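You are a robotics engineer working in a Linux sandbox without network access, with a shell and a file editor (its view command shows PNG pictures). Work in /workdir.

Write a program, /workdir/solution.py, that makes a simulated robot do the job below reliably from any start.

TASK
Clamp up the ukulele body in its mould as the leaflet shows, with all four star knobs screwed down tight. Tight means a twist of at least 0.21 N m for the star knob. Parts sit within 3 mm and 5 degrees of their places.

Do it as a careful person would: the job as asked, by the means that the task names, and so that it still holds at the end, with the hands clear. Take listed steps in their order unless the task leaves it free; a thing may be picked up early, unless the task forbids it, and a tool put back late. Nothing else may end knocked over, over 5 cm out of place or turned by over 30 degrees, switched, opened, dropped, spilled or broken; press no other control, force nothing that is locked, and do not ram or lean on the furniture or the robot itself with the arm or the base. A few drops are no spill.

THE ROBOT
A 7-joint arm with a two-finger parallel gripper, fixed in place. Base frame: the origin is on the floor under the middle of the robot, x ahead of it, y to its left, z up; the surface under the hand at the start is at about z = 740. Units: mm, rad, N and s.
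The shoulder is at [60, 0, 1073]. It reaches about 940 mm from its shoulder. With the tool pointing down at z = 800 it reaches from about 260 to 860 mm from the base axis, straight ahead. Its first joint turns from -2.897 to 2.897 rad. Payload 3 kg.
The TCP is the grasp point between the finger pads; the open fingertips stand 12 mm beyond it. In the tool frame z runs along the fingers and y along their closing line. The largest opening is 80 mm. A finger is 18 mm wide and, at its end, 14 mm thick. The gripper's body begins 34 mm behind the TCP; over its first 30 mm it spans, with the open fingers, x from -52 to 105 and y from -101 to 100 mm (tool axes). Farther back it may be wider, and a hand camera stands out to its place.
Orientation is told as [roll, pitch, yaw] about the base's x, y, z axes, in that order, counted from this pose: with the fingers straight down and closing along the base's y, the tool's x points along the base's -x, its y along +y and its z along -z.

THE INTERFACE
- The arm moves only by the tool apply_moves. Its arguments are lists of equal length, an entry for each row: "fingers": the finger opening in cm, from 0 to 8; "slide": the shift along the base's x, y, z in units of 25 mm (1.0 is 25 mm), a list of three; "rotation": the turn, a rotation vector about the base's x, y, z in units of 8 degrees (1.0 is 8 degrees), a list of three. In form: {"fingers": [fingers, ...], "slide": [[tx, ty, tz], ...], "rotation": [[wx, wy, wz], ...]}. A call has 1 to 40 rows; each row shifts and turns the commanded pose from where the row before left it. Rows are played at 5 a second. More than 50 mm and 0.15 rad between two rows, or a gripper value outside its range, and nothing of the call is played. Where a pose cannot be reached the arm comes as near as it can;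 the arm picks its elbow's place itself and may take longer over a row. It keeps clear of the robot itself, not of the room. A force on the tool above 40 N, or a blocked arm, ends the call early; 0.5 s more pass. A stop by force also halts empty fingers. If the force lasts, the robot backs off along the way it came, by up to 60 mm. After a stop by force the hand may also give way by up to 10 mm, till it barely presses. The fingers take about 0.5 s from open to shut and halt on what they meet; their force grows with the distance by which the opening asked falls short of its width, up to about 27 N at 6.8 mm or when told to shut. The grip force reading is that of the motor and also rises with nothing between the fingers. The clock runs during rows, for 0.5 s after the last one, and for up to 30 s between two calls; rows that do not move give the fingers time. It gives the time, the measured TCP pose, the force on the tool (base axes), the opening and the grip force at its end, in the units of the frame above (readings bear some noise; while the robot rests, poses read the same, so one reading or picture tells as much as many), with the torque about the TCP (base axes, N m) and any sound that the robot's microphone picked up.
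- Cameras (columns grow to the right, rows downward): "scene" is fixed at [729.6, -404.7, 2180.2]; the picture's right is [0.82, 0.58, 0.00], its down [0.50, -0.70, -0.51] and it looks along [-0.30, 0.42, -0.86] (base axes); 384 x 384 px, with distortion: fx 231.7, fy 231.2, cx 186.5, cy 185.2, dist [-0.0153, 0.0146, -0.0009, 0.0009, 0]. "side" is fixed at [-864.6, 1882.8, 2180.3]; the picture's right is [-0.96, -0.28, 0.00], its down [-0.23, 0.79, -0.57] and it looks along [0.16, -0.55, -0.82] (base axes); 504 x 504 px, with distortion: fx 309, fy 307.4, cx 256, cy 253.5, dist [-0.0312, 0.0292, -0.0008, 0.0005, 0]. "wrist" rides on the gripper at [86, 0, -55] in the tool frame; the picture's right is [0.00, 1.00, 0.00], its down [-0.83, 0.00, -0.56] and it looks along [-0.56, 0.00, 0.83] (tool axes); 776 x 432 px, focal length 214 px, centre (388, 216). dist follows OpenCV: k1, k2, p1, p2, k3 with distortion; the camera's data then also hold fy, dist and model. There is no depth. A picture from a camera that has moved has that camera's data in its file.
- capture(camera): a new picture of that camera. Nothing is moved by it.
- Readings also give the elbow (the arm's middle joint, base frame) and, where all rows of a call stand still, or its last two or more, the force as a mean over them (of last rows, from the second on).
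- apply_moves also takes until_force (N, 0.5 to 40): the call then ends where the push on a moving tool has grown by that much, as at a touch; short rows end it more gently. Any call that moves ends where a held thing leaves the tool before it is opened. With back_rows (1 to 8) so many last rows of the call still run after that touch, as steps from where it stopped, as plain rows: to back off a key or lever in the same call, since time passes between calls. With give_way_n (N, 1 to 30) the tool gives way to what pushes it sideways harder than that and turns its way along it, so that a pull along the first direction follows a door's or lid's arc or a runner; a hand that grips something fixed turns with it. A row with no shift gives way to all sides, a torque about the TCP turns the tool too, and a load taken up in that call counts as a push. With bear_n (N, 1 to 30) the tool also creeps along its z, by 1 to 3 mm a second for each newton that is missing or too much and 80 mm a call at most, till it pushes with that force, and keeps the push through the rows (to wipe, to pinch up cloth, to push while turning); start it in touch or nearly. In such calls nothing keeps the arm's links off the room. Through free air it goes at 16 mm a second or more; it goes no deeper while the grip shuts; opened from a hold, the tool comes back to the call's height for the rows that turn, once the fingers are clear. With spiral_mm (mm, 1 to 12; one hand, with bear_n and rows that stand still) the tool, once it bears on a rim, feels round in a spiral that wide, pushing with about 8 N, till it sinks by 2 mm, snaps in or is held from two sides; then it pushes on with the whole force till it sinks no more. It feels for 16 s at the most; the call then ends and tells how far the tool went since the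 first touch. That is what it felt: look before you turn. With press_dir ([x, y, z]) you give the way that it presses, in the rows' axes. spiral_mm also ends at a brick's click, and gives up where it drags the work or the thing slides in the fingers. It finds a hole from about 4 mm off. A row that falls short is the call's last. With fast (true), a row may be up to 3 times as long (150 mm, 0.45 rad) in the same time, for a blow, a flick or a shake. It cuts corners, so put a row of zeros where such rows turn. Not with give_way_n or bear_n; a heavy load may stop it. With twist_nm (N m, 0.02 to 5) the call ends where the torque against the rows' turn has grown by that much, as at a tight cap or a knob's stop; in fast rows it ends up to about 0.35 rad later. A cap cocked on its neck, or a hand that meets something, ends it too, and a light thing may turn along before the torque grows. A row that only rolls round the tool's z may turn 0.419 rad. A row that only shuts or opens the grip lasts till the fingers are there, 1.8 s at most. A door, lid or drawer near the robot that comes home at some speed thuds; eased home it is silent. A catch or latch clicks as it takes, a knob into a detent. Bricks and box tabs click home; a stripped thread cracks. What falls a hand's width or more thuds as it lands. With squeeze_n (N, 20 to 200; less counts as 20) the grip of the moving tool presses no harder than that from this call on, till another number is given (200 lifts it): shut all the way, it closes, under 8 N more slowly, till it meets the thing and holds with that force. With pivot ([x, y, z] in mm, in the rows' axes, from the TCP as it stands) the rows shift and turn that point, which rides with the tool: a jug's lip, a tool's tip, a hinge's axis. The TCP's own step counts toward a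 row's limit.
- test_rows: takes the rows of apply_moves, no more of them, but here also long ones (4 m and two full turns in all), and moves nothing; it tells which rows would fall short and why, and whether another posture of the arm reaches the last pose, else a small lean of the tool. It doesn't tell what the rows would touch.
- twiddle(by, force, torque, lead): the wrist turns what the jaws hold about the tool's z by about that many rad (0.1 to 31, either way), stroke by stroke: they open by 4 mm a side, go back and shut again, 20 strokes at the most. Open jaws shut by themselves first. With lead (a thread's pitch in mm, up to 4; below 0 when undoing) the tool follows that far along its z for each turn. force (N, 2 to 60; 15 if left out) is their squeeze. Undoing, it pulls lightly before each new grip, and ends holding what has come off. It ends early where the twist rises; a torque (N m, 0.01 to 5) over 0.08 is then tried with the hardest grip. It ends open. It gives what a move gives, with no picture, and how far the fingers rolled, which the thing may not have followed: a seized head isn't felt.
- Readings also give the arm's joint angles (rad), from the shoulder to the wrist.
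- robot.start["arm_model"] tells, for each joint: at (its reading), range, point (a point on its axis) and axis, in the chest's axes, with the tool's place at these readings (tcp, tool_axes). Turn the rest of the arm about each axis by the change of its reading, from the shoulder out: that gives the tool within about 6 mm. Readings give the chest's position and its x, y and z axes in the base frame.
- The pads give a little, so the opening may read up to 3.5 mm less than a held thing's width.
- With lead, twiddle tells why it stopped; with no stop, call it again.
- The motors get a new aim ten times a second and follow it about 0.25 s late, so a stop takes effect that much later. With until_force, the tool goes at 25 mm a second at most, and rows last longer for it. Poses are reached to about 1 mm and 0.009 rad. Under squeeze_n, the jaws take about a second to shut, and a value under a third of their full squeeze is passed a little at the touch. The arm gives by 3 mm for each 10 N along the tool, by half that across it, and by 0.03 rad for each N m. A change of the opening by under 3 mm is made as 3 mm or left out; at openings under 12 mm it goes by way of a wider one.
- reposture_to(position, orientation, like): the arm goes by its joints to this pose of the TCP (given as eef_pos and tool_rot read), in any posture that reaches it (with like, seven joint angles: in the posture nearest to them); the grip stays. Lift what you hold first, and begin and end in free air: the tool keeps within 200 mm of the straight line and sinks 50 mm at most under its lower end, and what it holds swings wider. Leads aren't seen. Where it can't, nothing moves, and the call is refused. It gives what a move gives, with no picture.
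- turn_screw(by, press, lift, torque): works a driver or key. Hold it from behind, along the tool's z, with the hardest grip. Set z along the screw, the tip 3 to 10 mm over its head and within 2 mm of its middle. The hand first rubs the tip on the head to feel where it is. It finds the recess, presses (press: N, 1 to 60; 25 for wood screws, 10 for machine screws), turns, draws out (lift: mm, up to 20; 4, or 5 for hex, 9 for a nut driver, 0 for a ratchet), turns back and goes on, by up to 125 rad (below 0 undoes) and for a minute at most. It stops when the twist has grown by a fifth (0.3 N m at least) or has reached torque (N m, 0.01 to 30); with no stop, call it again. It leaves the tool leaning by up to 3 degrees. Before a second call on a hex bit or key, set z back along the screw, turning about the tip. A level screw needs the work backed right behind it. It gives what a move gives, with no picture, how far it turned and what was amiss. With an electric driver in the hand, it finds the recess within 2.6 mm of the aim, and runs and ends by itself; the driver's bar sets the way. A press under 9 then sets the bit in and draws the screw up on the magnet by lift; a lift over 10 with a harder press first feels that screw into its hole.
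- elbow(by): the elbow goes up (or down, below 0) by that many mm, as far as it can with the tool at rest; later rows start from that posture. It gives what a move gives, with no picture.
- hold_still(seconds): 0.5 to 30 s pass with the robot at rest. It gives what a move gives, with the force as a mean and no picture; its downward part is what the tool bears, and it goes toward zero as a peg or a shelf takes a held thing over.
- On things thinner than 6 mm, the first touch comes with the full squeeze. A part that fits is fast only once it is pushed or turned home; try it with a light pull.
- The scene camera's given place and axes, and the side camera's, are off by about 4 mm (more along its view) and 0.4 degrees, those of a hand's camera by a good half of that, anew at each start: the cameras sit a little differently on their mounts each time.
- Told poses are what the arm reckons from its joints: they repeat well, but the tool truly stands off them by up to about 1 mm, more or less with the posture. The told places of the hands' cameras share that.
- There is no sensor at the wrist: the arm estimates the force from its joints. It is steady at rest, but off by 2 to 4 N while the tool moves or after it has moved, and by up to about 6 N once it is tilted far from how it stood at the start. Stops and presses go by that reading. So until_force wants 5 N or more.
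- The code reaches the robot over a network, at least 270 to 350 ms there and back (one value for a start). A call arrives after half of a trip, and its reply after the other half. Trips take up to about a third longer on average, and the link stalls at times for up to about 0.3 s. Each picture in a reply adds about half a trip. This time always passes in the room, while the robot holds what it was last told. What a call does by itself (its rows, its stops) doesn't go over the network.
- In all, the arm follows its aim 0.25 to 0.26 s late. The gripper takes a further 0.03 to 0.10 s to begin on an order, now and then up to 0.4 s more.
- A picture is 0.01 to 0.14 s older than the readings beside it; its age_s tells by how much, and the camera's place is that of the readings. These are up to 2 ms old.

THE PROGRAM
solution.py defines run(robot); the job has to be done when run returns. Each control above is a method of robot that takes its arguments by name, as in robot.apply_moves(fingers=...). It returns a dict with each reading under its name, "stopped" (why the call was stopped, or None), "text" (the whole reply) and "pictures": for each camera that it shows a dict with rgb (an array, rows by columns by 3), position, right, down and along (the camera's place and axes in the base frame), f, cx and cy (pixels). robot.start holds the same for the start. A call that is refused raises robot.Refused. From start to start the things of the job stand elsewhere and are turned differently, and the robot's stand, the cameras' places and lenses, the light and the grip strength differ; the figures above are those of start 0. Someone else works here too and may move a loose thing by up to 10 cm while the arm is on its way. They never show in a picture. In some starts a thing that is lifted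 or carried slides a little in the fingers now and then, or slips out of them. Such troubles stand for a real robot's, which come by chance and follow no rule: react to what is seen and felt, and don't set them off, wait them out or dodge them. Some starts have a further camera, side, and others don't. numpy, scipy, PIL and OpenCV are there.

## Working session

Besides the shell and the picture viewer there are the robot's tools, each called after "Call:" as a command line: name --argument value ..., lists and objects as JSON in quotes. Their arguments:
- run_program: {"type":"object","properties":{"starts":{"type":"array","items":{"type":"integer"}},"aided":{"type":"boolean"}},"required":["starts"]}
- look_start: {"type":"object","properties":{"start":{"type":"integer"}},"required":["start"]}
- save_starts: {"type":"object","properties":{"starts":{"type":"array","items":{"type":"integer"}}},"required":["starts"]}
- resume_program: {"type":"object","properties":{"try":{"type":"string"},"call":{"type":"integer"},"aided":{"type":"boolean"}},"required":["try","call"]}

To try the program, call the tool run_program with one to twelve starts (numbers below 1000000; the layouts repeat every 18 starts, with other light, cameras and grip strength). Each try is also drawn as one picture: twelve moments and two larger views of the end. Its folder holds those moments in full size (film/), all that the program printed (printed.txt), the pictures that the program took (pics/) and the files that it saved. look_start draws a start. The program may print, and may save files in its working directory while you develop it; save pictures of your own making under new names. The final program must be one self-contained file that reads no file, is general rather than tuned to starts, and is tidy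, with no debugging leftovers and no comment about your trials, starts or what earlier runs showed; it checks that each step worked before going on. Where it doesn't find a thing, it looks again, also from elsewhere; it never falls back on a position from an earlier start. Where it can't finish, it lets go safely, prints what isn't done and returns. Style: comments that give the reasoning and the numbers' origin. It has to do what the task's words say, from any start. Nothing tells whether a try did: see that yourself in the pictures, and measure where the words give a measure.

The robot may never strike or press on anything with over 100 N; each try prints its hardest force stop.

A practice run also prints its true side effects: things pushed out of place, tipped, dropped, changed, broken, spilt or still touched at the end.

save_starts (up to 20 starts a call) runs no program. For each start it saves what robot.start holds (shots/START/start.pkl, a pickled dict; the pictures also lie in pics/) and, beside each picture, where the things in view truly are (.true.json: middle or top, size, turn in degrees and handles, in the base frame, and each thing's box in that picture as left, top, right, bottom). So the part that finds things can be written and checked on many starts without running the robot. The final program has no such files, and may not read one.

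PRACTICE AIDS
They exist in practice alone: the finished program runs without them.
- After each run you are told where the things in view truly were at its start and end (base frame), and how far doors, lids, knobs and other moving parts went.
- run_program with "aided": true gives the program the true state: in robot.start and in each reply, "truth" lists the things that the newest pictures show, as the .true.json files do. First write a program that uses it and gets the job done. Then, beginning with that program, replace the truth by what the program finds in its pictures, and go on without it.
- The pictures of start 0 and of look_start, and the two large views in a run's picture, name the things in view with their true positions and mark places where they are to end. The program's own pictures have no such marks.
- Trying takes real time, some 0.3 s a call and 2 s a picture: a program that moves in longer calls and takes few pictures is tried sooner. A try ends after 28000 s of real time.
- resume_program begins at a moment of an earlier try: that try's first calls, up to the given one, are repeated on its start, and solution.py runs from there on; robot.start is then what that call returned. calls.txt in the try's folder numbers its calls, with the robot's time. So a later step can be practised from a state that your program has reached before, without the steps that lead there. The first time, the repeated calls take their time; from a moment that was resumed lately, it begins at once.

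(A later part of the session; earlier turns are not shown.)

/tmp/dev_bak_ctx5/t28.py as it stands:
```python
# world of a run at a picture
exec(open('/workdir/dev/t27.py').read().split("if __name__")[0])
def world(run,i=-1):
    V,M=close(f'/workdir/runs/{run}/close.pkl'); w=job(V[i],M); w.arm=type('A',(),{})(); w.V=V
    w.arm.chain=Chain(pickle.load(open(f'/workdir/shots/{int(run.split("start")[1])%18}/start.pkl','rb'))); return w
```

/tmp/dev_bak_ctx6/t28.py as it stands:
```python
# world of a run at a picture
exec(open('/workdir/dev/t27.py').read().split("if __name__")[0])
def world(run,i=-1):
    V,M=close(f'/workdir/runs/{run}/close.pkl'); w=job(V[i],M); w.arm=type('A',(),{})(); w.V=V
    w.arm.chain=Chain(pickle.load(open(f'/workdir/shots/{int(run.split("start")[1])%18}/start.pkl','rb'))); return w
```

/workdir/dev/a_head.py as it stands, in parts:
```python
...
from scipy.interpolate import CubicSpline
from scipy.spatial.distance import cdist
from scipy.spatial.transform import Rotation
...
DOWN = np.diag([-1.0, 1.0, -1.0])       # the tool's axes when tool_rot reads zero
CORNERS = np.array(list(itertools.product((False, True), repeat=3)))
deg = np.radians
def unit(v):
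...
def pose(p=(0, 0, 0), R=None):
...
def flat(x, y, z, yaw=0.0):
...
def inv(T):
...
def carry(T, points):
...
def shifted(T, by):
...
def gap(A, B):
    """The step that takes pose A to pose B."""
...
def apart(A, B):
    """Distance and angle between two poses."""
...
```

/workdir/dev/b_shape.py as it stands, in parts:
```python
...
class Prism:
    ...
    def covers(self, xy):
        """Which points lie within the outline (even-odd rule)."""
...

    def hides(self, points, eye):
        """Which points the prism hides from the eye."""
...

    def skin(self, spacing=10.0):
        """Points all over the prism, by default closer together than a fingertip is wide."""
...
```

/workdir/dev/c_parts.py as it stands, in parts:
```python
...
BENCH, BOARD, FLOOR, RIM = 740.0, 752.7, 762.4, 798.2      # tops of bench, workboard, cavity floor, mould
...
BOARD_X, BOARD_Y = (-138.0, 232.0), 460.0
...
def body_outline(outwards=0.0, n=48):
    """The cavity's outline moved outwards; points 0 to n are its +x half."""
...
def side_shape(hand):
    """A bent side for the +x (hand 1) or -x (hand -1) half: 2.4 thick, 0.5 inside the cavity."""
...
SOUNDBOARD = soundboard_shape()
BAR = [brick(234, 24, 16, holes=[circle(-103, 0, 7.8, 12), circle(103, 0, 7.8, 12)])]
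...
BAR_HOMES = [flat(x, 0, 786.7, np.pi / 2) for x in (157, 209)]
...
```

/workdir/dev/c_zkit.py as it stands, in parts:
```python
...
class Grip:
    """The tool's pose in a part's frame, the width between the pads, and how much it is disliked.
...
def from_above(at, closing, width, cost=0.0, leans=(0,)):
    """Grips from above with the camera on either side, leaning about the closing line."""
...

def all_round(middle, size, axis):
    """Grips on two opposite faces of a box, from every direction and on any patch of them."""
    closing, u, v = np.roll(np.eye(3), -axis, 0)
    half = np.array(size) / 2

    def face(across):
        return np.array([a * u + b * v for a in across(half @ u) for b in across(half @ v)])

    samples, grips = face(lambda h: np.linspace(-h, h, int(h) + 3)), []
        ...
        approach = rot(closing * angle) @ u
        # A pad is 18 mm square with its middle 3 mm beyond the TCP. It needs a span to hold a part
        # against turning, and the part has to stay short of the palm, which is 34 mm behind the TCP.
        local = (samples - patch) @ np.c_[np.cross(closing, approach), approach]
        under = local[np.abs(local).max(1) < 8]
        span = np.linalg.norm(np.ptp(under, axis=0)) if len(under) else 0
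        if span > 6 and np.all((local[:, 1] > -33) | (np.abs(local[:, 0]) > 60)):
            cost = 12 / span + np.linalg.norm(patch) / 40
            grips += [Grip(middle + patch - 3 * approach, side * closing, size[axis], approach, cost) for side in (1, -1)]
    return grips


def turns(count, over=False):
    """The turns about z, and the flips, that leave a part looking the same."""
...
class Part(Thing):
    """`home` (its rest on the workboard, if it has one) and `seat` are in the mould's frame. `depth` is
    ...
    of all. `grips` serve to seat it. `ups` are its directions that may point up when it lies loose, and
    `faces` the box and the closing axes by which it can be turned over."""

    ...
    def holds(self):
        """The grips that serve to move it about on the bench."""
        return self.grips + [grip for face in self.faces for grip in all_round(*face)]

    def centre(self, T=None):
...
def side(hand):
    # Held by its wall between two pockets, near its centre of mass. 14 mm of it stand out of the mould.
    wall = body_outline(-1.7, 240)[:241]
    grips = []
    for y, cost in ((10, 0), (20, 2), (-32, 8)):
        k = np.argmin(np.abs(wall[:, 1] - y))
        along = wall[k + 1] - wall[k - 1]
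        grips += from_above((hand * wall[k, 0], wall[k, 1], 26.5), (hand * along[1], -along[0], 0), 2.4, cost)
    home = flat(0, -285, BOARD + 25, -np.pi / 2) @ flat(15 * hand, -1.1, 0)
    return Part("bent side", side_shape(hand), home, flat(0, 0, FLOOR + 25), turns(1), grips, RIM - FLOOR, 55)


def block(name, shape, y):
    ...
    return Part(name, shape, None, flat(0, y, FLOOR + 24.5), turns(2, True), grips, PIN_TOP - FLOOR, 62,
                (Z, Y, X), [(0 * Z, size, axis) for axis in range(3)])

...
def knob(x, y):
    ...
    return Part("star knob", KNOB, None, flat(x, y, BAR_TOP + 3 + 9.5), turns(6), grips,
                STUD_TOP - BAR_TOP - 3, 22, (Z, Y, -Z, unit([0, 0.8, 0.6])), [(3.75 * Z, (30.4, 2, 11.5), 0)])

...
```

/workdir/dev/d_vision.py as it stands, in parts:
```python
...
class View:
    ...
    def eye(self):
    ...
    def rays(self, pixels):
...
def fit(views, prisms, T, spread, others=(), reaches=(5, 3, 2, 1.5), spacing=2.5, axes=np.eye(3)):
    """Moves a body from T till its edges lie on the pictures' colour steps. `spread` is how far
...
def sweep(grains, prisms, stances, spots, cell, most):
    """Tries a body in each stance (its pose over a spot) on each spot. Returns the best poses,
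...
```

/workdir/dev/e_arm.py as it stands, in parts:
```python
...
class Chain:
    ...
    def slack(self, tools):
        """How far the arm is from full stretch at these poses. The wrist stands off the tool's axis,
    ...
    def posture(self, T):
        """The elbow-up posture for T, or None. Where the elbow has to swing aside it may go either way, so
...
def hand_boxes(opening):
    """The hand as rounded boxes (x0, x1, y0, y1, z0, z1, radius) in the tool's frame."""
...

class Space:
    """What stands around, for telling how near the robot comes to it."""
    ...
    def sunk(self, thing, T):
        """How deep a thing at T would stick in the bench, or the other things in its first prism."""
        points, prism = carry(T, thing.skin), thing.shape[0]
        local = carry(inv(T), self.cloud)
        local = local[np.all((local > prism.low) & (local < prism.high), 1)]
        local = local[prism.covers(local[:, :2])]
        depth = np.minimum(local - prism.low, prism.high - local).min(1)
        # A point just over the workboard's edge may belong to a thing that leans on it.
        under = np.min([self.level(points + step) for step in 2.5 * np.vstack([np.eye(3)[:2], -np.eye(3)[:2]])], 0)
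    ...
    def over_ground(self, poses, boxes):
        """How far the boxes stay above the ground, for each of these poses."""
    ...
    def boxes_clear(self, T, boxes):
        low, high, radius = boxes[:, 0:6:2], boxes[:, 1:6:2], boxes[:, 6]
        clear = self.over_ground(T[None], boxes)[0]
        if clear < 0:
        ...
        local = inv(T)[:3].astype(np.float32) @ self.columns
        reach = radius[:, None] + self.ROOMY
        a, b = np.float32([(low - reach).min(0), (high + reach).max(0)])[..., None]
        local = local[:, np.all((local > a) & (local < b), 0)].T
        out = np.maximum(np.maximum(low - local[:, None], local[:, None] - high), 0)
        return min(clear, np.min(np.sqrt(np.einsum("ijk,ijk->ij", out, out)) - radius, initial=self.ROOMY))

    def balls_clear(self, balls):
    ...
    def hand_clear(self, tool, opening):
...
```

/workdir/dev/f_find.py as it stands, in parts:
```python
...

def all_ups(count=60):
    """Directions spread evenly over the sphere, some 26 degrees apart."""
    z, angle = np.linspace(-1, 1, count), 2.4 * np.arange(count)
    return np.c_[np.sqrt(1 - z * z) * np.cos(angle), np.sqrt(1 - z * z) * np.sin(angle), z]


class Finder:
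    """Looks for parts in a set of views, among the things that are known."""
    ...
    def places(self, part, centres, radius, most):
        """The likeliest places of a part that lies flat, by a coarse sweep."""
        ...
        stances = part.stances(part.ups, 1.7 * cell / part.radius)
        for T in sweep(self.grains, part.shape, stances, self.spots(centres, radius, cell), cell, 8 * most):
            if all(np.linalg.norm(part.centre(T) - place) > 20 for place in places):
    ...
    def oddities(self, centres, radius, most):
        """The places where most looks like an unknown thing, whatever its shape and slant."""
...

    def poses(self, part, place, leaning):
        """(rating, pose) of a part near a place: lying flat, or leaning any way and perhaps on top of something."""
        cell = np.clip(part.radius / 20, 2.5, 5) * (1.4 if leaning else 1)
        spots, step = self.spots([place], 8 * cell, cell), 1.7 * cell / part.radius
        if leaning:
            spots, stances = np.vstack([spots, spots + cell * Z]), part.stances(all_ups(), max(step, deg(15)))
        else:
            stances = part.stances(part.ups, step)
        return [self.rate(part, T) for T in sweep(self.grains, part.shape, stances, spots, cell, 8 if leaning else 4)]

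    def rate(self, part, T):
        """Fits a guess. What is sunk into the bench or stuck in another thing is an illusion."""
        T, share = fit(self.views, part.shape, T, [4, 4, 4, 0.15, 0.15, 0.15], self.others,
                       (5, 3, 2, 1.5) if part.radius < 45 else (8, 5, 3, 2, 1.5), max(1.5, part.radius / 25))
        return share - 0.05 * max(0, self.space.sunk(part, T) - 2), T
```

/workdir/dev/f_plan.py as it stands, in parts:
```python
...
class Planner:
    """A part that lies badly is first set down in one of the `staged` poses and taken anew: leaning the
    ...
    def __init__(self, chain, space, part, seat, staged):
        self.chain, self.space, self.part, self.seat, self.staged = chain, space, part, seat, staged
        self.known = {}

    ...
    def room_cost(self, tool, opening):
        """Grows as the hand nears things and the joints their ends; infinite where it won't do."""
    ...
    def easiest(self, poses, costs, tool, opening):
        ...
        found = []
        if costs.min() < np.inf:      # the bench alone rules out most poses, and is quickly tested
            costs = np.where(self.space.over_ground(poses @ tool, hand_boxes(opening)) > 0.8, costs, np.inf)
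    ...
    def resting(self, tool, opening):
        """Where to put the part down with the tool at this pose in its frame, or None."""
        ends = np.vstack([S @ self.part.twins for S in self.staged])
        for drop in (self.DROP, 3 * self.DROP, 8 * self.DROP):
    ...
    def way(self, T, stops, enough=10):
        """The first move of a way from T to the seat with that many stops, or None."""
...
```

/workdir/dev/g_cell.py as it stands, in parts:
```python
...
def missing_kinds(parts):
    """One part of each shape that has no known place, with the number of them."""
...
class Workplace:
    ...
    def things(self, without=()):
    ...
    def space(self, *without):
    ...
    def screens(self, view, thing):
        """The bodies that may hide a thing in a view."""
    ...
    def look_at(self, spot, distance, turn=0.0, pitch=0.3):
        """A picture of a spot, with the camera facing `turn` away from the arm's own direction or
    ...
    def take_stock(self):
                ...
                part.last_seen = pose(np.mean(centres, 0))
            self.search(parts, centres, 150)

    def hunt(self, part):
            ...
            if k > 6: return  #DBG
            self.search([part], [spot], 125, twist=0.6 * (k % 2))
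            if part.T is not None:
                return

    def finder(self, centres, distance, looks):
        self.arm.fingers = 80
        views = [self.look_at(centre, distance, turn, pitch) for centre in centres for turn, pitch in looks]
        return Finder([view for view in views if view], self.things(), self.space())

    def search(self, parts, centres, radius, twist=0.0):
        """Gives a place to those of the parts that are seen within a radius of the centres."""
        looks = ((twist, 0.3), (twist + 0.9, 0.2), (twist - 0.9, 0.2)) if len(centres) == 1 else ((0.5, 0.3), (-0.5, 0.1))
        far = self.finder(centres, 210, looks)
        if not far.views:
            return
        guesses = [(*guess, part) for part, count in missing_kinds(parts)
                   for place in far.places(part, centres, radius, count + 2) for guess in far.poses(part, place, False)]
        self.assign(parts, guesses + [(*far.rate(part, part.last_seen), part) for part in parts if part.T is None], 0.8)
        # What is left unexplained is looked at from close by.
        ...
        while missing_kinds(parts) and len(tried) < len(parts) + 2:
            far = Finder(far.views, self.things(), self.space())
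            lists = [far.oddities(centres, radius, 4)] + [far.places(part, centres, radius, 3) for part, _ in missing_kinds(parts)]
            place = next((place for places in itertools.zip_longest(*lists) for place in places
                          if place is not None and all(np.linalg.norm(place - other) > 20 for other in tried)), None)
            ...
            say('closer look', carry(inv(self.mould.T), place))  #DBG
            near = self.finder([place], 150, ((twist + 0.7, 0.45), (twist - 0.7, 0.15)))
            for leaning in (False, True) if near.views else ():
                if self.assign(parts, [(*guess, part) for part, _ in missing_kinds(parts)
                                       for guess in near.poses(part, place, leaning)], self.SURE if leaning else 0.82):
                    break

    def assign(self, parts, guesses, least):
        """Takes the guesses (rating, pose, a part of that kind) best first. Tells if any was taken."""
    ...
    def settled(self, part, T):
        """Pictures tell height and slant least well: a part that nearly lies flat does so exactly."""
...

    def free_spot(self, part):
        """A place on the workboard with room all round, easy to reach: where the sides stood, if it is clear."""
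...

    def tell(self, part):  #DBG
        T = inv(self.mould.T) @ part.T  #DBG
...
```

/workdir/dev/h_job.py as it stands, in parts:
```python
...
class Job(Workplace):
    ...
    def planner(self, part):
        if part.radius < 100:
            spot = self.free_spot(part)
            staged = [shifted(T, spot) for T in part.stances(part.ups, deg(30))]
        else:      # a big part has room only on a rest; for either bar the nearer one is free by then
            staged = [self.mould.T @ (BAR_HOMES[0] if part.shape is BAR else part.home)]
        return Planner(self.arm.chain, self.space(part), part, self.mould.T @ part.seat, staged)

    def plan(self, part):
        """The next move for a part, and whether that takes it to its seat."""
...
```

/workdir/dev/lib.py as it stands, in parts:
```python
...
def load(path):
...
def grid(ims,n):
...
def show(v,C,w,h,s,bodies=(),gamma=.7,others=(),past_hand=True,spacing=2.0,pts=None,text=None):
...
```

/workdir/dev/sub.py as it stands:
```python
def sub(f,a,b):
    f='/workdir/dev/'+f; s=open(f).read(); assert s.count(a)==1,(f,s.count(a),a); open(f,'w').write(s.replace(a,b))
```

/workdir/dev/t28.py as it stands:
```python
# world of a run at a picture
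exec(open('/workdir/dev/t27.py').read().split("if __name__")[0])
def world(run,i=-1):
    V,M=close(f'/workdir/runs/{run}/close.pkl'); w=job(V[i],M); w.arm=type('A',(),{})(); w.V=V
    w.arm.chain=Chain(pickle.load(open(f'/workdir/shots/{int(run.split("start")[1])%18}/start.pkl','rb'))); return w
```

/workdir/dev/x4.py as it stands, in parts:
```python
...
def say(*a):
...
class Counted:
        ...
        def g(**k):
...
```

```bash
cd /workdir; cat dev/t27.py | head -20; cat > dev/e1.py <<'EOF'
exec(open('/workdir/dev/sub.py').read())
sub('b_shape.py','''    def hides(self, points, eye):''','''    def depths(self, points):
        """How deep in the prism those of the points lie that are in it."""
        points = points[np.all((points > self.low) & (points < self.high), 1)]
        points = points[self.covers(points[:, :2])]
        away = points[:, None, :2] - self.a
        along = np.clip(np.sum(away * self.d, 2) / self.length ** 2, 0, 1)
        sideways = np.linalg.norm(away - along[..., None] * self.d, axis=2).min(1)
        return np.min([sideways, points[:, 2] - self.z0, self.z1 - points[:, 2]], 0)

    def hides(self, points, eye):''')
sub('e_arm.py','''        points, prism = carry(T, thing.skin), thing.shape[0]
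        local = carry(inv(T), self.cloud)
        local = local[np.all((local > prism.low) & (local < prism.high), 1)]
        local = local[prism.covers(local[:, :2])]
        depth = np.minimum(local - prism.low, prism.high - local).min(1)
''','''        points, depth = carry(T, thing.skin), thing.shape[0].depths(carry(inv(T), self.cloud))
''')
sub('f_find.py','''def all_ups(count=60):
    """Directions spread evenly over the sphere, some 26 degrees apart."""
    z, angle = np.linspace(-1, 1, count), 2.4 * np.arange(count)
    return np.c_[np.sqrt(1 - z * z) * np.cos(angle), np.sqrt(1 - z * z) * np.sin(angle), z]
''','''def slants(part, tolerance):
    """The directions that may point up in a leaning part, so many that no corner's height changes by
    much more than the tolerance from one to the next. Nothing here props a part up by over 110 mm."""
    z, angle = np.linspace(-1, 1, 1500), 2.4 * np.arange(1500)      # a spiral, evenly over the sphere
    ups = np.c_[np.sqrt(1 - z * z) * np.cos(angle), np.sqrt(1 - z * z) * np.sin(angle), z]
    corners = np.where(CORNERS, part.low, part.high) - part.middle
    ups, kept = np.vstack([part.ups, ups[np.ptp(ups @ part.skin.T, axis=1) < 110]]), []
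    while len(ups):
        kept.append(ups[0])
        twins = part.twins[:, :3, :3] @ ups[0]
        ups = ups[np.abs((ups[:, None] - twins) @ corners.T).max(2).min(1) > tolerance]
    return kept
''')
sub('f_find.py','''    def poses(self, part, place, leaning):
        """(rating, pose) of a part near a place: lying flat, or leaning any way and perhaps on top of something."""
        cell = np.clip(part.radius / 20, 2.5, 5) * (1.4 if leaning else 1)
        spots, step = self.spots([place], 8 * cell, cell), 1.7 * cell / part.radius
        if leaning:
            spots, stances = np.vstack([spots, spots + cell * Z]), part.stances(all_ups(), max(step, deg(15)))
        else:
            stances = part.stances(part.ups, step)
        return [self.rate(part, T) for T in sweep(self.grains, part.shape, stances, spots, cell, 8 if leaning else 4)]
''','''    def lying(self, part, place):
        """(rating, pose) of a part that lies flat near a place."""
        cell = np.clip(part.radius / 20, 2.5, 5)
        stances, spots = part.stances(part.ups, 1.7 * cell / part.radius), self.spots([place], 8 * cell, cell)
        return [self.rate(part, T) for T in sweep(self.grains, part.shape[:2], stances, spots, cell, 4)]

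    def leaning(self, part, place):
        """The same for a part that leans any way, perhaps on top of something."""
        cell = np.clip(part.radius / 12, 3.5, 9)
        stances, spots = part.stances(slants(part, 2 * cell), 2 * cell / part.radius), self.spots([place], 10 * cell, cell)
        spots = np.vstack([spots + k * cell * Z for k in ((0, 1) if part.radius < 45 else (0, 2, 4))])
        spots = spots[np.unique(np.round(spots / cell), axis=0, return_index=True)[1]]
        return [self.rate(part, T) for T in sweep(self.grains, part.shape[:2], stances, spots, cell, 12)]
''')
sub('f_find.py','''(5, 3, 2, 1.5) if part.radius < 45 else (8, 5, 3, 2, 1.5)''','''(5, 3, 2, 1.5) if part.radius < 45 else (12, 8, 8, 5, 3, 2, 1.5)''')
EOF
python3 dev/e1.py
cat > dev/t37.py <<'EOF'
exec(open('/workdir/dev/t28.py').read())
run=sys.argv[1]; idx=list(map(int,sys.argv[2].split(','))); k=int(sys.argv[3]); place=np.array(eval(sys.argv[4]))
w=world(run,idx[0]-1); p=w.parts[k]; p.T=None
for q in w.parts: print(q.name,len(slants(q,2*np.clip(q.radius/12,3.5,9))),end='; ')
f=Finder([w.V[i-1] for i in idx],w.things(),w.space())
t=time.time(); G=f.leaning(p,carry(w.mould.T,place)); print('\n',time.time()-t)
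for r,T in G: p.T=T; print(round(r,2),w.tell(p))
r,T=max(G,key=lambda g:g[0]); pickle.dump(T,open('/workdir/v/found.pkl','wb'))
cv2.imwrite('/workdir/v/a.png',grid([show(v,v.eye+100*v.rays(np.array([388,200.])),776,400,1,[(p.shape,T)],spacing=4) for v in f.views],2))
EOF
python3 dev/t37.py 027_start18 18,19,20 0 "(13,-188,752)"
```

```text
# all in-hand pictures: prior fit vs best alternative
exec(open('/workdir/dev/lib.py').read())
cv2.setNumThreads(1)
def job(v,M):
    w=Job.__new__(Job); w.mould=Thing('m',MOULD,M,done=True); w.board=Thing('b',WORKBOARD,M,screen=[box(*BOARD_X,-BOARD_Y,BOARD_Y,BENCH,BOARD-2)],done=True); w.rests=Thing('r',RESTS,M,screen=[]); w.leaflet=Thing('l',LEAFLET,v.leaflet); w.parts=K; w.load=None
    for p,(T,H) in zip(K,v.parts):
        p.T,p.held=T,H; p.done=v.done[K.index(p)]
        if H is not None: w.load=p
    return w
K=kit()
if __name__=='__main__':
  for run in sys.argv[1:]:
    V,M=close(f'/workdir/runs/{run}/close.pkl')
    for i,v in enumerate(V):
        w=job(v,M); part=w.load
        if part is None or part.shape is KNOB: continue
        tool=v.tool; others=w.screens(v,part); T0=tool@part.held
        rated=lambda T: fit([v],part.shape,T,(2,.4,2,.03,.06,.03),others,(6,4,2.5,1.5),1.5,tool[:3,:3])
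        T,s=rated(T0); s0=borne_out([v],part.shape,T0,others,1.5)
        if s>=.85: continue
bent side 43; bent side 44; neck block 43; tail block 32; waist spreader 34; long brace 8; short brace 13; medium brace 12; soundboard 32; clamp bar 8; clamp bar 8; washer 3; washer 3; washer 3; washer 3; star knob 15; star knob 15; star knob 15; star knob 15; Traceback (most recent call last):
  File "/workdir/dev/t37.py", line 6, in <module>
    t=time.time(); G=f.leaning(p,carry(w.mould.T,place)); print('\n',time.time()-t)
      ^^^^
NameError: name 'time' is not defined. Did you forget to import 'time'?
```

```bash
cd /workdir; sed -i '1s/^/import time\n/' dev/lib.py; python3 dev/t37.py 027_start18 18,19,20 0 "(13,-188,752)"
```

```text
bent side 43; bent side 44; neck block 43; tail block 32; waist spreader 34; long brace 8; short brace 13; medium brace 12; soundboard 32; clamp bar 8; clamp bar 8; washer 3; washer 3; washer 3; washer 3; star knob 15; star knob 15; star knob 15; star knob 15; 
 88.83646941184998
0.81 at [   7.1 -277.9  786.8] up [-0.98  0.17 -0.01] x [ 0.14  0.1  -0.98]
0.28 at [ -11.8 -266.3  794.6] up [-0.52  0.09 -0.85] x [-0.28  0.81 -0.52]
0.31 at [  -5.6 -262.2  800.8] up [-0.26  0.2  -0.95] x [-0.52  0.82 -0.26]
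0.3 at [ -16.6 -270.1  805.6] up [-0.99 -0.11 -0.14] x [ 0.17 -0.03 -0.99]
0.31 at [ -22.7 -272.7  798.2] up [-0.69 -0.01  0.73] x [-0.45  0.57 -0.69]
0.33 at [ -14.1 -270.3  791. ] up [-0.44  0.05  0.9 ] x [-0.73  0.52 -0.44]
0.36 at [   1.6 -271.   793.1] up [-0.86  0.14 -0.5 ] x [-0.18  0.48 -0.86]
0.35 at [ -16.9 -272.5  818.4] up [-0.97 -0.06  0.23] x [-0.12  0.2  -0.97]
0.31 at [   1.9 -256.5  806.8] up [-0.4  -0.18 -0.9 ] x [-0.39  0.83 -0.4 ]
0.26 at [   3.1 -272.   803.4] up [-0.97 -0.07 -0.22] x [-0.17  0.15 -0.97]
0.33 at [   3.4 -259.4  793.4] up [-0.93  0.15  0.34] x [ 0.33 -0.18 -0.93]
-0.28 at [  92.1 -208.   787.2] up [-0.94  0.31  0.16] x [ 0.34  0.1  -0.94]
```

View /workdir/v/a.png

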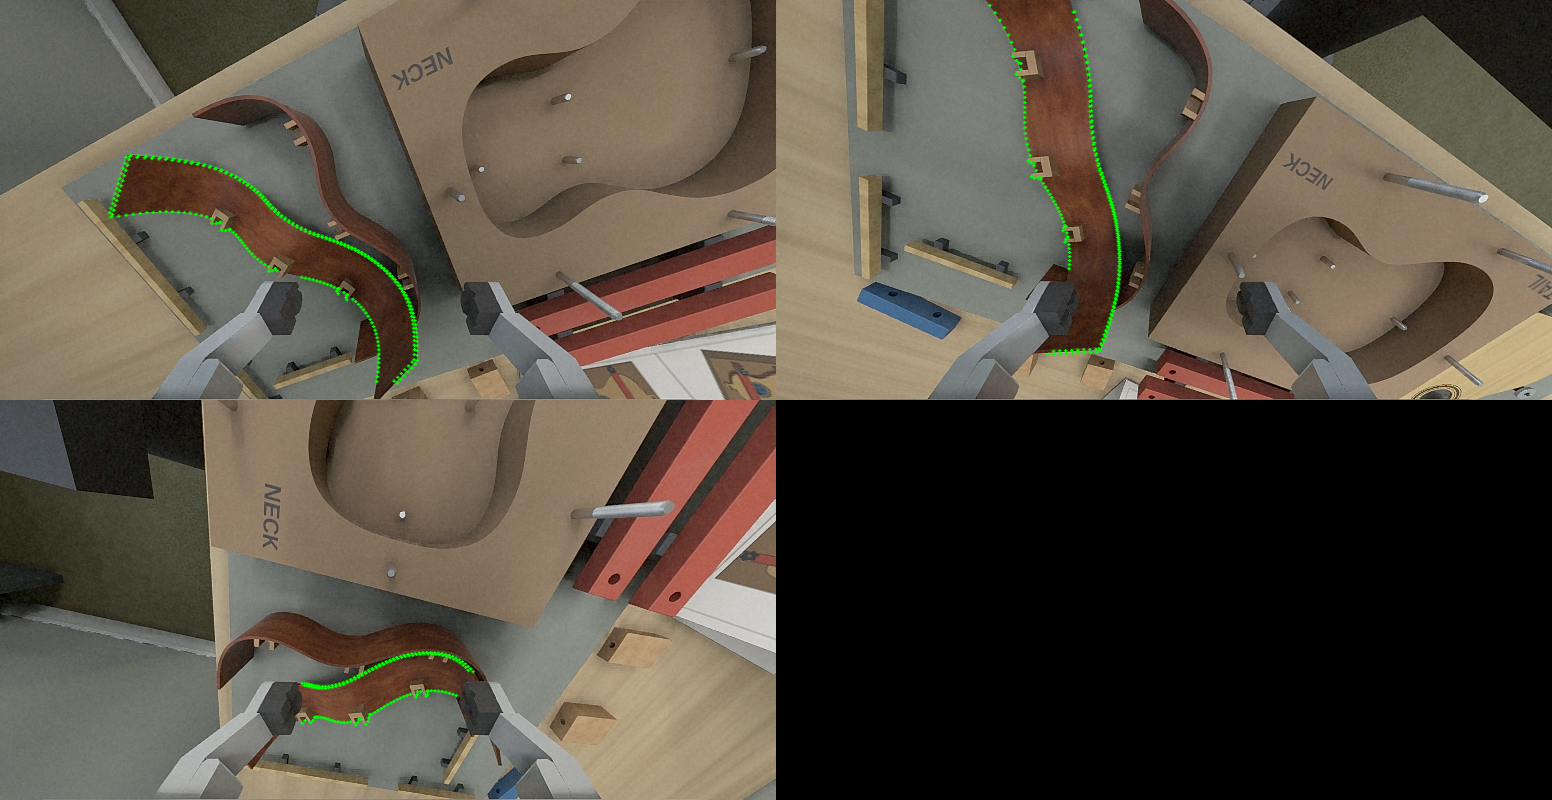

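```bash
cd /workdir; cat > dev/e2.py <<'EOF'
exec(open('/workdir/dev/sub.py').read())
# grips
sub('c_zkit.py','''def all_round(middle, size, axis):
    """Grips on two opposite faces of a box, from every direction and on any patch of them."""
    closing, u, v = np.roll(np.eye(3), -axis, 0)
    half = np.array(size) / 2

    def face(across):
        return np.array([a * u + b * v for a in across(half @ u) for b in across(half @ v)])
''','''def all_round(T, size, axis):
    """Grips on two opposite faces of a box at T, from every direction and on any patch of them."""
    closing, u, v = np.roll(T[:3, :3].T, -axis, 0)
    half = np.roll(size, -axis) / 2

    def face(across):
        return np.array([a * u + b * v for a in across(half[1]) for b in across(half[2])])
''')
sub('c_zkit.py','''        # A pad is 18 mm square with its middle 3 mm beyond the TCP. It needs a span to hold a part
        # against turning, and the part has to stay short of the palm, which is 34 mm behind the TCP.
''','''        # A pad is 18 mm square with its middle 3 mm beyond the TCP. It needs a span to hold a part against turning.
''')
sub('c_zkit.py','''        if span > 6 and np.all((local[:, 1] > -33) | (np.abs(local[:, 0]) > 60)):
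            cost = 12 / span + np.linalg.norm(patch) / 40
            grips += [Grip(middle + patch - 3 * approach, side * closing, size[axis], approach, cost) for side in (1, -1)]
''','''        if span > 6:
            at, cost = T[:3, 3] + patch - 3 * approach, 12 / span + np.linalg.norm(patch) / 40
            grips += [Grip(at, side * closing, size[axis], approach, cost) for side in (1, -1)]
''')
sub('c_zkit.py','''        """The grips that serve to move it about on the bench."""
        return self.grips + [grip for face in self.faces for grip in all_round(*face)]
''','''        """The grips that serve to move it about on the bench: those in which the open hand is clear of it."""
        return self.grips + [grip for face in self.faces for grip in all_round(*face)
                             if nearest(carry(inv(grip.T), self.skin), hand_boxes(grip.before)) > 2.5]
''')
sub('c_zkit.py','''    `faces` the box and the closing axes by which it can be turned over."""''','''    `faces` the boxes (pose, size, closing axis) by which it can be turned over."""''')
sub('c_zkit.py','''    # Held by its wall between two pockets, near its centre of mass. 14 mm of it stand out of the mould.
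    wall = body_outline(-1.7, 240)[:241]
    grips = []
    for y, cost in ((10, 0), (20, 2), (-32, 8)):
        k = np.argmin(np.abs(wall[:, 1] - y))
        along = wall[k + 1] - wall[k - 1]
        grips += from_above((hand * wall[k, 0], wall[k, 1], 26.5), (hand * along[1], -along[0], 0), 2.4, cost)
    home = flat(0, -285, BOARD + 25, -np.pi / 2) @ flat(15 * hand, -1.1, 0)
    return Part("bent side", side_shape(hand), home, flat(0, 0, FLOOR + 25), turns(1), grips, RIM - FLOOR, 55)
''','''    wall = body_outline(-1.7, 240)[:241] * [hand, 1]

    def on_wall(y):
        """A frame in the wall, with its x across it."""
        k = np.argmin(np.abs(wall[:, 1] - y))
        along = wall[k + 1] - wall[k - 1]
        return flat(*wall[k], 0, np.arctan2(-along[0], along[1]))

    # Held by its wall between two pockets, near its centre of mass. 14 mm of it stand out of the mould.
    grips = [g for y, cost in ((10, 0), (20, 2), (-32, 8))
             for g in from_above(carry(on_wall(y), 26.5 * Z), on_wall(y)[:3, 0], 2.4, cost)]
    home = flat(0, -285, BOARD + 25, -np.pi / 2) @ flat(15 * hand, -1.1, 0)
    # It may topple onto its two bouts or its two ends. Near the ends its wall is upright even then.
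    return Part("bent side", side_shape(hand), home, flat(0, 0, FLOOR + 25), turns(1), grips, RIM - FLOOR, 55,
                (Z, unit([-hand, 0.167, 0]), hand * X, -Z),
                [(on_wall(y), (2.4, 16, 50), 0) for y in (-115.4, -109, -45, 15, 100, 112, 115.4)])
''')
s=open('/workdir/dev/c_zkit.py').read().replace('[(0 * Z, ','[(pose(), ').replace('[(3.75 * Z, ','[(pose(3.75 * Z), '); open('/workdir/dev/c_zkit.py','w').write(s)
sub('e_arm.py','''class Space:''','''def nearest(points, boxes):
    """How near the points come to the rounded boxes."""
    out = np.maximum(np.maximum(boxes[:, 0:6:2] - points[:, None], points[:, None] - boxes[:, 1:6:2]), 0)
    return np.min(np.sqrt(np.einsum("ijk,ijk->ij", out, out)) - boxes[:, 6], initial=np.inf)


class Space:''')
sub('e_arm.py','''        low, high, radius = boxes[:, 0:6:2], boxes[:, 1:6:2], boxes[:, 6]
        clear = self.over_ground''','''        clear = self.over_ground''')
sub('e_arm.py','''        reach = radius[:, None] + self.ROOMY
        a, b = np.float32([(low - reach).min(0), (high + reach).max(0)])[..., None]
        local = local[:, np.all((local > a) & (local < b), 0)].T
        out = np.maximum(np.maximum(low - local[:, None], local[:, None] - high), 0)
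        return min(clear, np.min(np.sqrt(np.einsum("ijk,ijk->ij", out, out)) - radius, initial=self.ROOMY))
''','''        reach = boxes[:, 6:] + self.ROOMY
        low, high = np.float32([(boxes[:, 0:6:2] - reach).min(0), (boxes[:, 1:6:2] + reach).max(0)])[..., None]
        return min(clear, self.ROOMY, nearest(local[:, np.all((local > low) & (local < high), 0)].T, boxes))
''')
# staging
s=open('/workdir/dev/g_cell.py').read(); a=s.index('    def free_spot'); b=s.index('    def tell')
s=s[:a]+'''    def staged(self, part):
        """The poses in which a part may be set down on its way. Each way of lying gets the place on the
        workboard that has most room round it and is easy to reach, about where the sides stood."""
        if part.shape is SOUNDBOARD:      # off its rests, too little of it is left to grip
            return [self.mould.T @ part.home]
        spots = np.array([(x, y, BOARD) for x in range(-80, 81, 20) for y in range(-380, -199, 10)])
        reach = np.linalg.norm((carry(self.mould.T, spots) - self.arm.chain.shoulder)[:, :2], axis=1)
        cloud = carry(inv(self.mould.T), self.space(part).cloud)
        others, found = KDTree(cloud[cloud[:, 2] > BOARD + 2, :2]), []
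        for stance in part.stances(part.ups, deg(30)):
            outline = np.unique(np.round(carry(stance, part.skin)[:, :2] / 8), axis=0) * 8 + spots[:, None, :2]
            room = others.query(outline)[0].min(1) * (outline[..., 0].min(1) > BOARD_X[0])
            best = np.argmax(np.where(room > 12, np.minimum(room, 100) - 0.2 * np.abs(reach - 500), -np.inf))
            found += [self.mould.T @ shifted(stance, spots[best])] if room[best] > 12 else []
        return found

'''+s[b:]
open('/workdir/dev/g_cell.py','w').write(s)
sub('a_head.py','from scipy.spatial.distance','from scipy.spatial import KDTree\nfrom scipy.spatial.distance')
sub('h_job.py','''        if part.radius < 100:
            spot = self.free_spot(part)
            staged = [shifted(T, spot) for T in part.stances(part.ups, deg(30))]
        else:      # a big part has room only on a rest; for either bar the nearer one is free by then
            staged = [self.mould.T @ (BAR_HOMES[0] if part.shape is BAR else part.home)]
        return Planner(self.arm.chain, self.space(part), part, self.mould.T @ part.seat, staged)
''','''        return Planner(self.arm.chain, self.space(part), part, self.mould.T @ part.seat, lambda: self.staged(part))
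''')
sub('f_plan.py','''self.chain, self.space, self.part, self.seat, self.staged = chain, space, part, seat, staged
''','''self.chain, self.space, self.part, self.seat, self.staged = chain, space, part, seat, functools.cache(staged)
''')
sub('f_plan.py','np.vstack([S @ self.part.twins for S in self.staged])','np.reshape([S @ self.part.twins for S in self.staged()], (-1, 4, 4))')
sub('f_plan.py','for S in self.staged]','for S in self.staged()]')
sub('f_plan.py','if costs.min() < np.inf:','if np.any(costs < np.inf):')
# search
sub('g_cell.py','''            self.search(parts, centres, 150)
''','''            self.search(parts, self.views_of(centres, 210, ((0.5, 0.3), (-0.5, 0.1))), centres, 150)
''')
sub('g_cell.py','''            self.search([part], [spot], 125, twist=0.6 * (k % 2))
''','''            twist = 0.6 * (k % 2)
            views = self.views_of([spot], 210, ((twist, 0.3), (twist + 0.9, 0.2), (twist - 0.9, 0.2)))
            self.review(views, spot)
            self.search([part], views, [spot], 125, twist)
''')
sub('g_cell.py','''    def finder(self, centres, distance, looks):
        self.arm.fingers = 80
        views = [self.look_at(centre, distance, turn, pitch) for centre in centres for turn, pitch in looks]
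        return Finder([view for view in views if view], self.things(), self.space())

    def search(self, parts, centres, radius, twist=0.0):
        """Gives a place to those of the parts that are seen within a radius of the centres."""
        looks = ((twist, 0.3), (twist + 0.9, 0.2), (twist - 0.9, 0.2)) if len(centres) == 1 else ((0.5, 0.3), (-0.5, 0.1))
        far = self.finder(centres, 210, looks)
        if not far.views:
            return
        guesses = [(*guess, part) for part, count in missing_kinds(parts)
                   for place in far.places(part, centres, radius, count + 2) for guess in far.poses(part, place, False)]
''','''    def views_of(self, centres, distance, looks):
        self.arm.fingers = 80
        views = [self.look_at(centre, distance, turn, pitch) for centre in centres for turn, pitch in looks]
        return [view for view in views if view]

    def review(self, views, spot):
        """Corrects the poses of the loose parts round a spot: whatever moved one may have nudged others."""
        for part in self.parts if views else ():
            if part.T is not None and not part.done and np.linalg.norm(part.centre() - spot) < 170:
                T, share = fit(views, part.shape, part.T, (4, 4, 0.3, 0.005, 0.005, 0.1), self.screens(views[0], part),
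                               (8, 5, 3, 2, 1.5))
                say('  review', part.name, gap(part.T, T) * DEG, share)  #DBG
                part.T = T if share > 0.62 else part.T

    def search(self, parts, views, centres, radius, twist=0.0):
        """Gives a place to those of the parts that the views show within a radius of the centres."""
        if not views:
            return
        far = Finder(views, self.things(), self.space())
        guesses = [(*guess, part) for part, count in missing_kinds(parts)
                   for place in far.places(part, centres, radius, count + 2) for guess in far.lying(part, place)]
''')
sub('g_cell.py','''            far = Finder(far.views, self.things(), self.space())
            lists = [far.oddities(centres, radius, 4)] + [far.places(part, centres, radius, 3) for part, _ in missing_kinds(parts)]
''','''            far = Finder(views, self.things(), self.space())
            lists = [far.places(part, centres, radius, 3) for part, _ in missing_kinds(parts)]
            # A big part shows by its shape even where it leans, a small one rather as something odd.
            lists.insert(parts[0].radius > 60, far.oddities(centres, radius, 4))
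''')
sub('g_cell.py','''            near = self.finder([place], 150, ((twist + 0.7, 0.45), (twist - 0.7, 0.15)))
            for leaning in (False, True) if near.views else ():
                if self.assign(parts, [(*guess, part) for part, _ in missing_kinds(parts)
                                       for guess in near.poses(part, place, leaning)], self.SURE if leaning else 0.82):
                    break
''','''            close = self.views_of([place], max(150, 1.5 * parts[0].radius), ((twist + 0.7, 0.45), (twist - 0.7, 0.15)))
            near = Finder(close, self.things(), self.space())
            for poses, least in ((near.lying, 0.82), (near.leaning, self.SURE)) if close else ():
                if self.assign(parts, [(*guess, part) for part, _ in missing_kinds(parts) for guess in poses(part, place)], least):
                    break
''')
sub('f_find.py','sweep(self.grains, part.shape, stances, self.spots(centres','sweep(self.grains, part.shape[:2], stances, self.spots(centres')
EOF
python3 dev/e2.py; cat > dev/t38.py <<'EOF'
exec(open('/workdir/dev/t28.py').read())
w=world('027_start18',17); p=w.parts[0]; p.T=pickle.load(open('/workdir/v/found.pkl','rb')); p.T=w.settled(p,p.T)
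t=time.time(); print([len(q.holds) for q in w.parts[:12]]+[len(w.parts[-1].holds)],time.time()-t)
t=time.time(); S=w.staged(p); print(len(S),time.time()-t)
for T in S: p0=p.T; p.T=T; print(w.tell(p)); p.T=p0
for k in range(4):
    t=time.time(); m,last=w.plan(p); p.T=m.end; print(w.tell(p),time.time()-t)
    if last: break
EOF
python3 dev/t38.py
```

```text
[2367, 2369, 2740, 2940, 1458, 958, 1582, 1546, 8, 626, 626, 8, 956] 27.43137836456299
26 3.59816312789917
at [  60.  -340.   777.7] up [-0.  0.  1.] x [ 1.  0. -0.]
at [   0.  -360.   777.7] up [0. 0. 1.] x [0. 1. 0.]
at [ -40.  -380.   777.7] up [0. 0. 1.] x [-0.5   0.87  0.  ]
at [ -60.  -370.   777.7] up [ 0. -0.  1.] x [-0.87  0.5   0.  ]
at [   0.  -330.   777.7] up [-0. -0.  1.] x [-0.5  -0.87 -0.  ]
at [   0.  -360.   777.7] up [-0. -0.  1.] x [-0. -1. -0.]
at [   0.  -330.   777.7] up [-0. -0.  1.] x [ 0.5  -0.87 -0.  ]
at [  80.  -290.   777.7] up [-0.  0.  1.] x [ 0.87 -0.5  -0.  ]
at [ -20.  -340.   785.2] up [-0.99  0.16  0.  ] x [-0.16  0.03 -0.99]
at [ -20.  -340.   785.2] up [-0.99  0.16  0.  ] x [-0.15 -0.06 -0.99]
at [   0.  -350.   785.2] up [-0.99  0.16  0.  ] x [ 0.16 -0.03 -0.99]
at [   0.  -330.   785.2] up [-0.99  0.16  0.  ] x [ 0.15  0.06 -0.99]
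at [   0.  -330.   794.5] up [1. 0. 0.] x [0. 0. 1.]
at [   0.  -360.   794.5] up [1. 0. 0.] x [-0.  0.  1.]
at [ -20.  -320.   794.5] up [1. 0. 0.] x [-0.  0.  1.]
at [  -0.  -330.   794.5] up [ 1. -0.  0.] x [-0. -0.  1.]
at [   0.  -360.   794.5] up [ 1. -0.  0.] x [-0. -0.  1.]
at [ -20.  -320.   794.5] up [ 1. -0.  0.] x [ 0. -0.  1.]
at [  60.  -380.   777.7] up [ 0.  0. -1.] x [-0.87 -0.5   0.  ]
at [   0.  -350.   777.7] up [ 0.  0. -1.] x [-0.5  -0.87  0.  ]
at [   0.  -360.   777.7] up [ 0.  0. -1.] x [-0. -1.  0.]
at [   0.  -320.   777.7] up [ 0.  0. -1.] x [ 0.5  -0.87  0.  ]
at [   0.  -360.   777.7] up [ 0. -0. -1.] x [0.87 0.5  0.  ]
at [  20.  -300.   777.7] up [ 0. -0. -1.] x [0.5  0.87 0.  ]
at [   0.  -360.   777.7] up [ 0. -0. -1.] x [0. 1. 0.]
at [ -40.  -370.   777.7] up [ 0. -0. -1.] x [-0.5   0.87  0.  ]
plan bent side stops 1 cost 6.3598398099601665 grip [  7.94 115.45   2.12] [-0.03 -1.   -0.  ] tilt [45.55 45.  ]
at [   0.  -360.   777.7] up [0. 0. 1.] x [0. 1. 0.] 4.519825458526611
plan bent side stops 0 cost 2.2897140078050158 grip [63.8   9.69 26.5 ] [-0.82  0.57 -0.  ] tilt [0. 0.]
at [ 42.3  -0.  787.4] up [-0.  0.  1.] x [ 1.  0. -0.] 0.0675053596496582
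```

```bash
cd /workdir; cat dev/t30.py; grep -A8 "layout 13" v/loose.txt; ls v/stock*
```

```text
exec(open('/workdir/dev/t28.py').read())
w=world('024_start13',37); p=w.parts[4]; M=w.mould.T; P=w.planner(p)
for y in eval(sys.argv[1]):
  for x in (246,256,266,276):
    s=''
    for yaw in (45,60,75,90,105,120,135):
        T=M@flat(x,y,749.3,deg(yaw))@pose(R=rot(X*np.pi/2))
        if carry(inv(M)@T,p.skin)[:,0].min()<232: s+='   -  '; continue
        m=P.anyhow(T); s+=' %5.1f'%(m.cost if m else 0)
    print(y,x,s,flush=True)
layout 13 leaflet [303.   6.] 2
   2 neck b at [ 157.1 -245.9  777.2] up [-0. -0.  1.] x [ 0.92  0.4  -0.  ] r 759
   3 tail b at [ 221.  -149.1  777.2] up [-0. -0.  1.] x [ 0.86  0.52 -0.  ] r 799
   4 waist  at [ 268.1 -320.3  749.3] up [-0.  1.  0.] x [ 0.26  0.97 -0.  ] r 888
   15 star k at [-77.  475.8 749.5] up [-0. -0.  1.] x [ 1.    0.05 -0.  ] r 698
   16 star k at [-140.   481.5  749.5] up [0. 0. 1.] x [0.83 0.56 0.  ] r 660
   17 star k at [-154.8  457.5  754.9] up [-0.97  0.26  0.04] x [-0.13 -0.22 -0.97] r 632
   18 star k at [153.1 478.5 753.4] up [0. 1. 0.] x [-0.99  0.14  0.  ] r 877
layout 14 leaflet [265.  54.] -2
v/stock0.pkl
v/stock1.pkl
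v/stock10.pkl
v/stock11.pkl
v/stock12.pkl
v/stock13.pkl
v/stock14.pkl
v/stock15.pkl
v/stock16.pkl
v/stock17.pkl
v/stock2.pkl
v/stock3.pkl
v/stock4.pkl
v/stock5.pkl
v/stock6.pkl
v/stock7.pkl
v/stock8.pkl
v/stock9.pkl
```

```bash
cd /workdir; cat > dev/t39.py <<'EOF'
exec(open('/workdir/dev/t28.py').read())
w=world('024_start13',37); p=w.parts[4]; M=w.mould.T; P=w.planner(p); print(w.tell(p)); T=p.T; sp=w.space(p); ch=w.arm.chain
cloud=carry(T,p.shape[0].skin(2.5)); rng=np.random.default_rng(0); N=1500000
bearing=np.arctan2(T[1,3],T[0,3]-60)
lean=rng.uniform(deg(35),deg(72),N); az=bearing+rng.uniform(-1.2,1.2,N); spin=rng.uniform(-np.pi,np.pi,N)
R=(Rotation.from_rotvec(az[:,None]*Z)*Rotation.from_rotvec(-lean[:,None]*Y)*Rotation.from_rotvec(spin[:,None]*Z)).as_matrix()@DOWN
pos=carry(T,np.c_[rng.uniform(-60,60,N),rng.uniform(-5,25,N),rng.uniform(-20,20,N)]) if T[2,1]>0 else carry(T,np.c_[rng.uniform(-60,60,N),-rng.uniform(-5,25,N),rng.uniform(-20,20,N)])
tools=np.tile(np.eye(4),(N,1,1)); tools[:,:3,:3]=R; tools[:,:3,3]=pos
tools=tools[(ch.slack(tools)>1)&(np.abs(tools[:,2,1])<.6)]; print(len(tools))
ok=np.concatenate([sp.over_ground(tools[i:i+20000],hand_boxes(50)) for i in range(0,len(tools),20000)]); tools=tools[ok>.8]; print(len(tools))
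out=[]
for tool in tools[:150000]:
    x,y,z=carry(inv(tool),cloud).T
    passed,under=(np.abs(x)<11)&(z<14),(np.abs(x)<9)&(np.abs(z-3)<9)
    if not under.any() or np.abs(y[passed]).max()>37 or abs(y[passed].min()+y[passed].max())>10: continue
    cells=len(np.unique(np.round(x[under]/3)+10*np.round(z[under]/3))); local=inv(T)@tool
    skew=np.degrees(np.arccos(np.abs(local[2,1])))
    out.append((skew,cells,np.ptp(y[passed]),np.degrees(np.arccos(-tool[2,2])),np.degrees(np.arcsin(tool[2,1])),ch.slack(tool),*local[:3,3],tool))
print(len(out))
for lo in range(20,90,10):
    o=sorted([a for a in out if lo<=a[0]<lo+10],key=lambda a:-a[1])
    for a in o[:4]: print(np.array(a[:-1]),P.room_cost(a[-1],min(80,a[2]+8)))
EOF
python3 dev/t39.py
```

```text
at [ 266.2 -320.2  749.3] up [ 0.  1. -0.] x [0.27 0.96 0.  ]
220271
10499
1048
[ 37.15   8.    21.34  37.57 -20.07   2.21  37.38  21.93  -8.53] 2.87381792003044
[ 39.65   7.    34.96  49.71 -13.32   2.5    7.93  22.14  -4.94] inf
[ 35.26   6.    14.56  40.38 -14.53   3.26  47.13  20.08 -12.86] 1.9315778551608405
[ 37.58   4.    10.09  42.23 -14.61   8.39  48.86  19.63 -15.28] 1.9387655243967479
[ 47.12  33.    42.55  41.04  -4.27   1.58  37.09  10.15 -11.22] inf
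[49.3  28.   55.86 41.61 -6.57  2.64 23.29 12.93 -7.28] inf
[49.28 24.   52.34 47.85 11.29  2.15 22.88 15.55 -4.26] 5.190230566505123
[ 47.32  24.    38.67  41.29  -5.73   5.33  40.2   12.17 -12.9 ] inf
[57.75 32.   53.57 37.62  0.8   1.07 33.15 11.04 -9.78] inf
[56.16 32.   63.61 44.93 -3.84  5.92 25.   11.47 -6.36] inf
[54.27 32.   65.18 42.07 -6.12  5.32 17.94 11.45 -7.41] inf
[ 59.44  27.    43.81  38.65  -1.87   9.03  39.18  10.52 -13.89] inf
[ 67.32  32.    68.02  42.34   5.69   9.24  19.02  13.51 -10.62] inf
[ 68.18  30.    55.82  45.53   7.17  13.82  28.34  12.46 -13.36] inf
[ 64.53  29.    53.84  41.2    3.68   9.02  34.74  12.23 -11.93] inf
[ 69.97  27.    59.34  35.6    4.48   5.85 -28.74  11.6  -15.33] inf
[ 71.5   32.    63.66  40.54   2.73  17.24  20.68   9.9  -18.24] inf
[ 73.78  31.    55.88  40.95  -9.57   2.81 -26.34  12.87 -14.38] inf
[79.17 31.   61.24 42.83 15.8   8.54 21.63 18.06 -2.5 ] inf
[ 77.24  30.    70.91  36.08   7.09  10.81  16.97  13.44 -15.25] 3.545162440253766
[82.59 34.   63.93 45.29 16.02  8.77 18.07 17.48 -2.28] inf
[80.78 34.   66.29 42.83 15.11  5.24 22.1  16.72  0.53] inf
[81.9  29.   65.6  35.36 12.06  2.94 19.56 17.43 -8.2 ] 3.3981084477458587
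[ 82.93  29.    67.15  38.69 -11.83   5.72 -16.51  15.41 -13.58] inf
```

```bash
cd /workdir; cat >> dev/t39.py <<'EOF'
print()
good=[]
for a in sorted([a for a in out if a[0]<65 and a[1]>9],key=lambda a:a[0]):
    t=a[-1]; op=min(80,a[2]+8); q=ch.posture(t)
    good.append((sp.hand_clear(t,op),q is not None,P.room_cost(t,op)))
    if good[-1][2]<np.inf: print(np.array(a[:-1]),np.round(good[-1],1))
g=np.array(good); print(len(g),(g[:,0]>.8).mean(),g[:,1].mean())
for i in (13,31):
    s=pickle.load(open(f'/workdir/shots/{i}/start.pkl','rb')); print(s['chest position'])
    for f in glob.glob(f'/workdir/shots/{i}/pics/*.true.json'):
        J=json.load(open(f)); J=J if isinstance(J,list) else J.get('things',J)
        print([ (t.get('middle'),t.get('turn_deg',t.get('turn'))) for t in J if 'spreader' in t['name']])
EOF
python3 dev/t39.py | tail -n +29 | head -60
```

```text
[ 43.82  19.    42.51  38.82 -12.99   1.12  38.05  18.4   -5.16] [3.1 1.  2.7]
[43.93 14.   34.3  38.32 18.89  8.19 34.88 20.17 -8.47] [1.2 1.  3.6]
[ 44.99  12.    25.83  35.71 -11.13   5.01  45.39  18.25 -12.18] [6.5 1.  1.7]
[45.05 15.   47.63 42.17 12.87  1.26 22.18 18.61 -7.1 ] [2.2 1.  3.4]
[ 48.28  14.    31.61  35.3   -9.3    4.68  43.55  17.66 -11.68] [4.5 1.  1.9]
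[49.28 24.   52.34 47.85 11.29  2.15 22.88 15.55 -4.26] [0.9 1.  5.2]
[ 50.69  12.    29.77  35.46 -20.89   2.37  40.23  21.32  -1.74] [1.8 1.  2.8]
[ 50.81  12.    28.91  37.12 -19.23   3.39  40.87  20.99  -2.19] [2.5 1.  2.2]
[51.08 11.   44.09 42.67 14.22  7.54 24.95 20.8  -6.94] [5.5 1.  2.1]
[51.85 13.   53.38 47.55 10.33  1.94 -5.62 20.15 -4.67] [4.2 1.  2.8]
[53.53 21.   64.06 47.72  8.26  2.34  3.92 16.43 -4.84] [1.5 1.  4.1]
[53.54 14.   58.08 48.11  8.28  5.42 -0.49 18.36 -7.9 ] [3.7 1.  2.5]
[ 53.62  13.    34.47  37.66  -4.09   8.17  37.46  17.41 -13.97] [2.1 1.  2.6]
[ 56.2   20.    36.83  37.22 -10.65  11.15  40.98  15.51 -12.36] [2.5 1.  2.2]
[ 56.34  10.    31.85  39.74   2.45   6.03  37.19  18.74 -13.46] [5.7 1.  1.8]
[ 61.14  10.    41.95  47.97   2.44   8.03 -31.78  17.73 -13.38] [3.3 1.  2.6]
[ 61.18  20.    32.63  40.25   8.57   2.53  45.56  12.5  -13.78] [1.7 1.  3.3]
[61.86 10.   44.79 39.77  4.4   1.71 35.21 19.1  -6.34] [7.8 1.  2.2]
[ 61.93  10.    47.02  39.98  -3.32  13.51  28.88  18.12 -13.15] [0.8 1.  4.7]
[ 62.28  14.    40.43  36.    -0.26   7.46  38.4   16.69 -12.93] [4.3 1.  1.8]
[ 63.52  10.    24.59  39.11   6.89   7.2   43.73  17.09 -14.68] [7.9 1.  1.6]
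133 0.42857142857142855 0.7744360902255639
[0.1, -0.2, 1073.1]
[(None, None)]
[(None, None)]
[(None, None)]
[0.2, -0.0, 1073.0]
[(None, None)]
[(None, None)]
[(None, None)]
```

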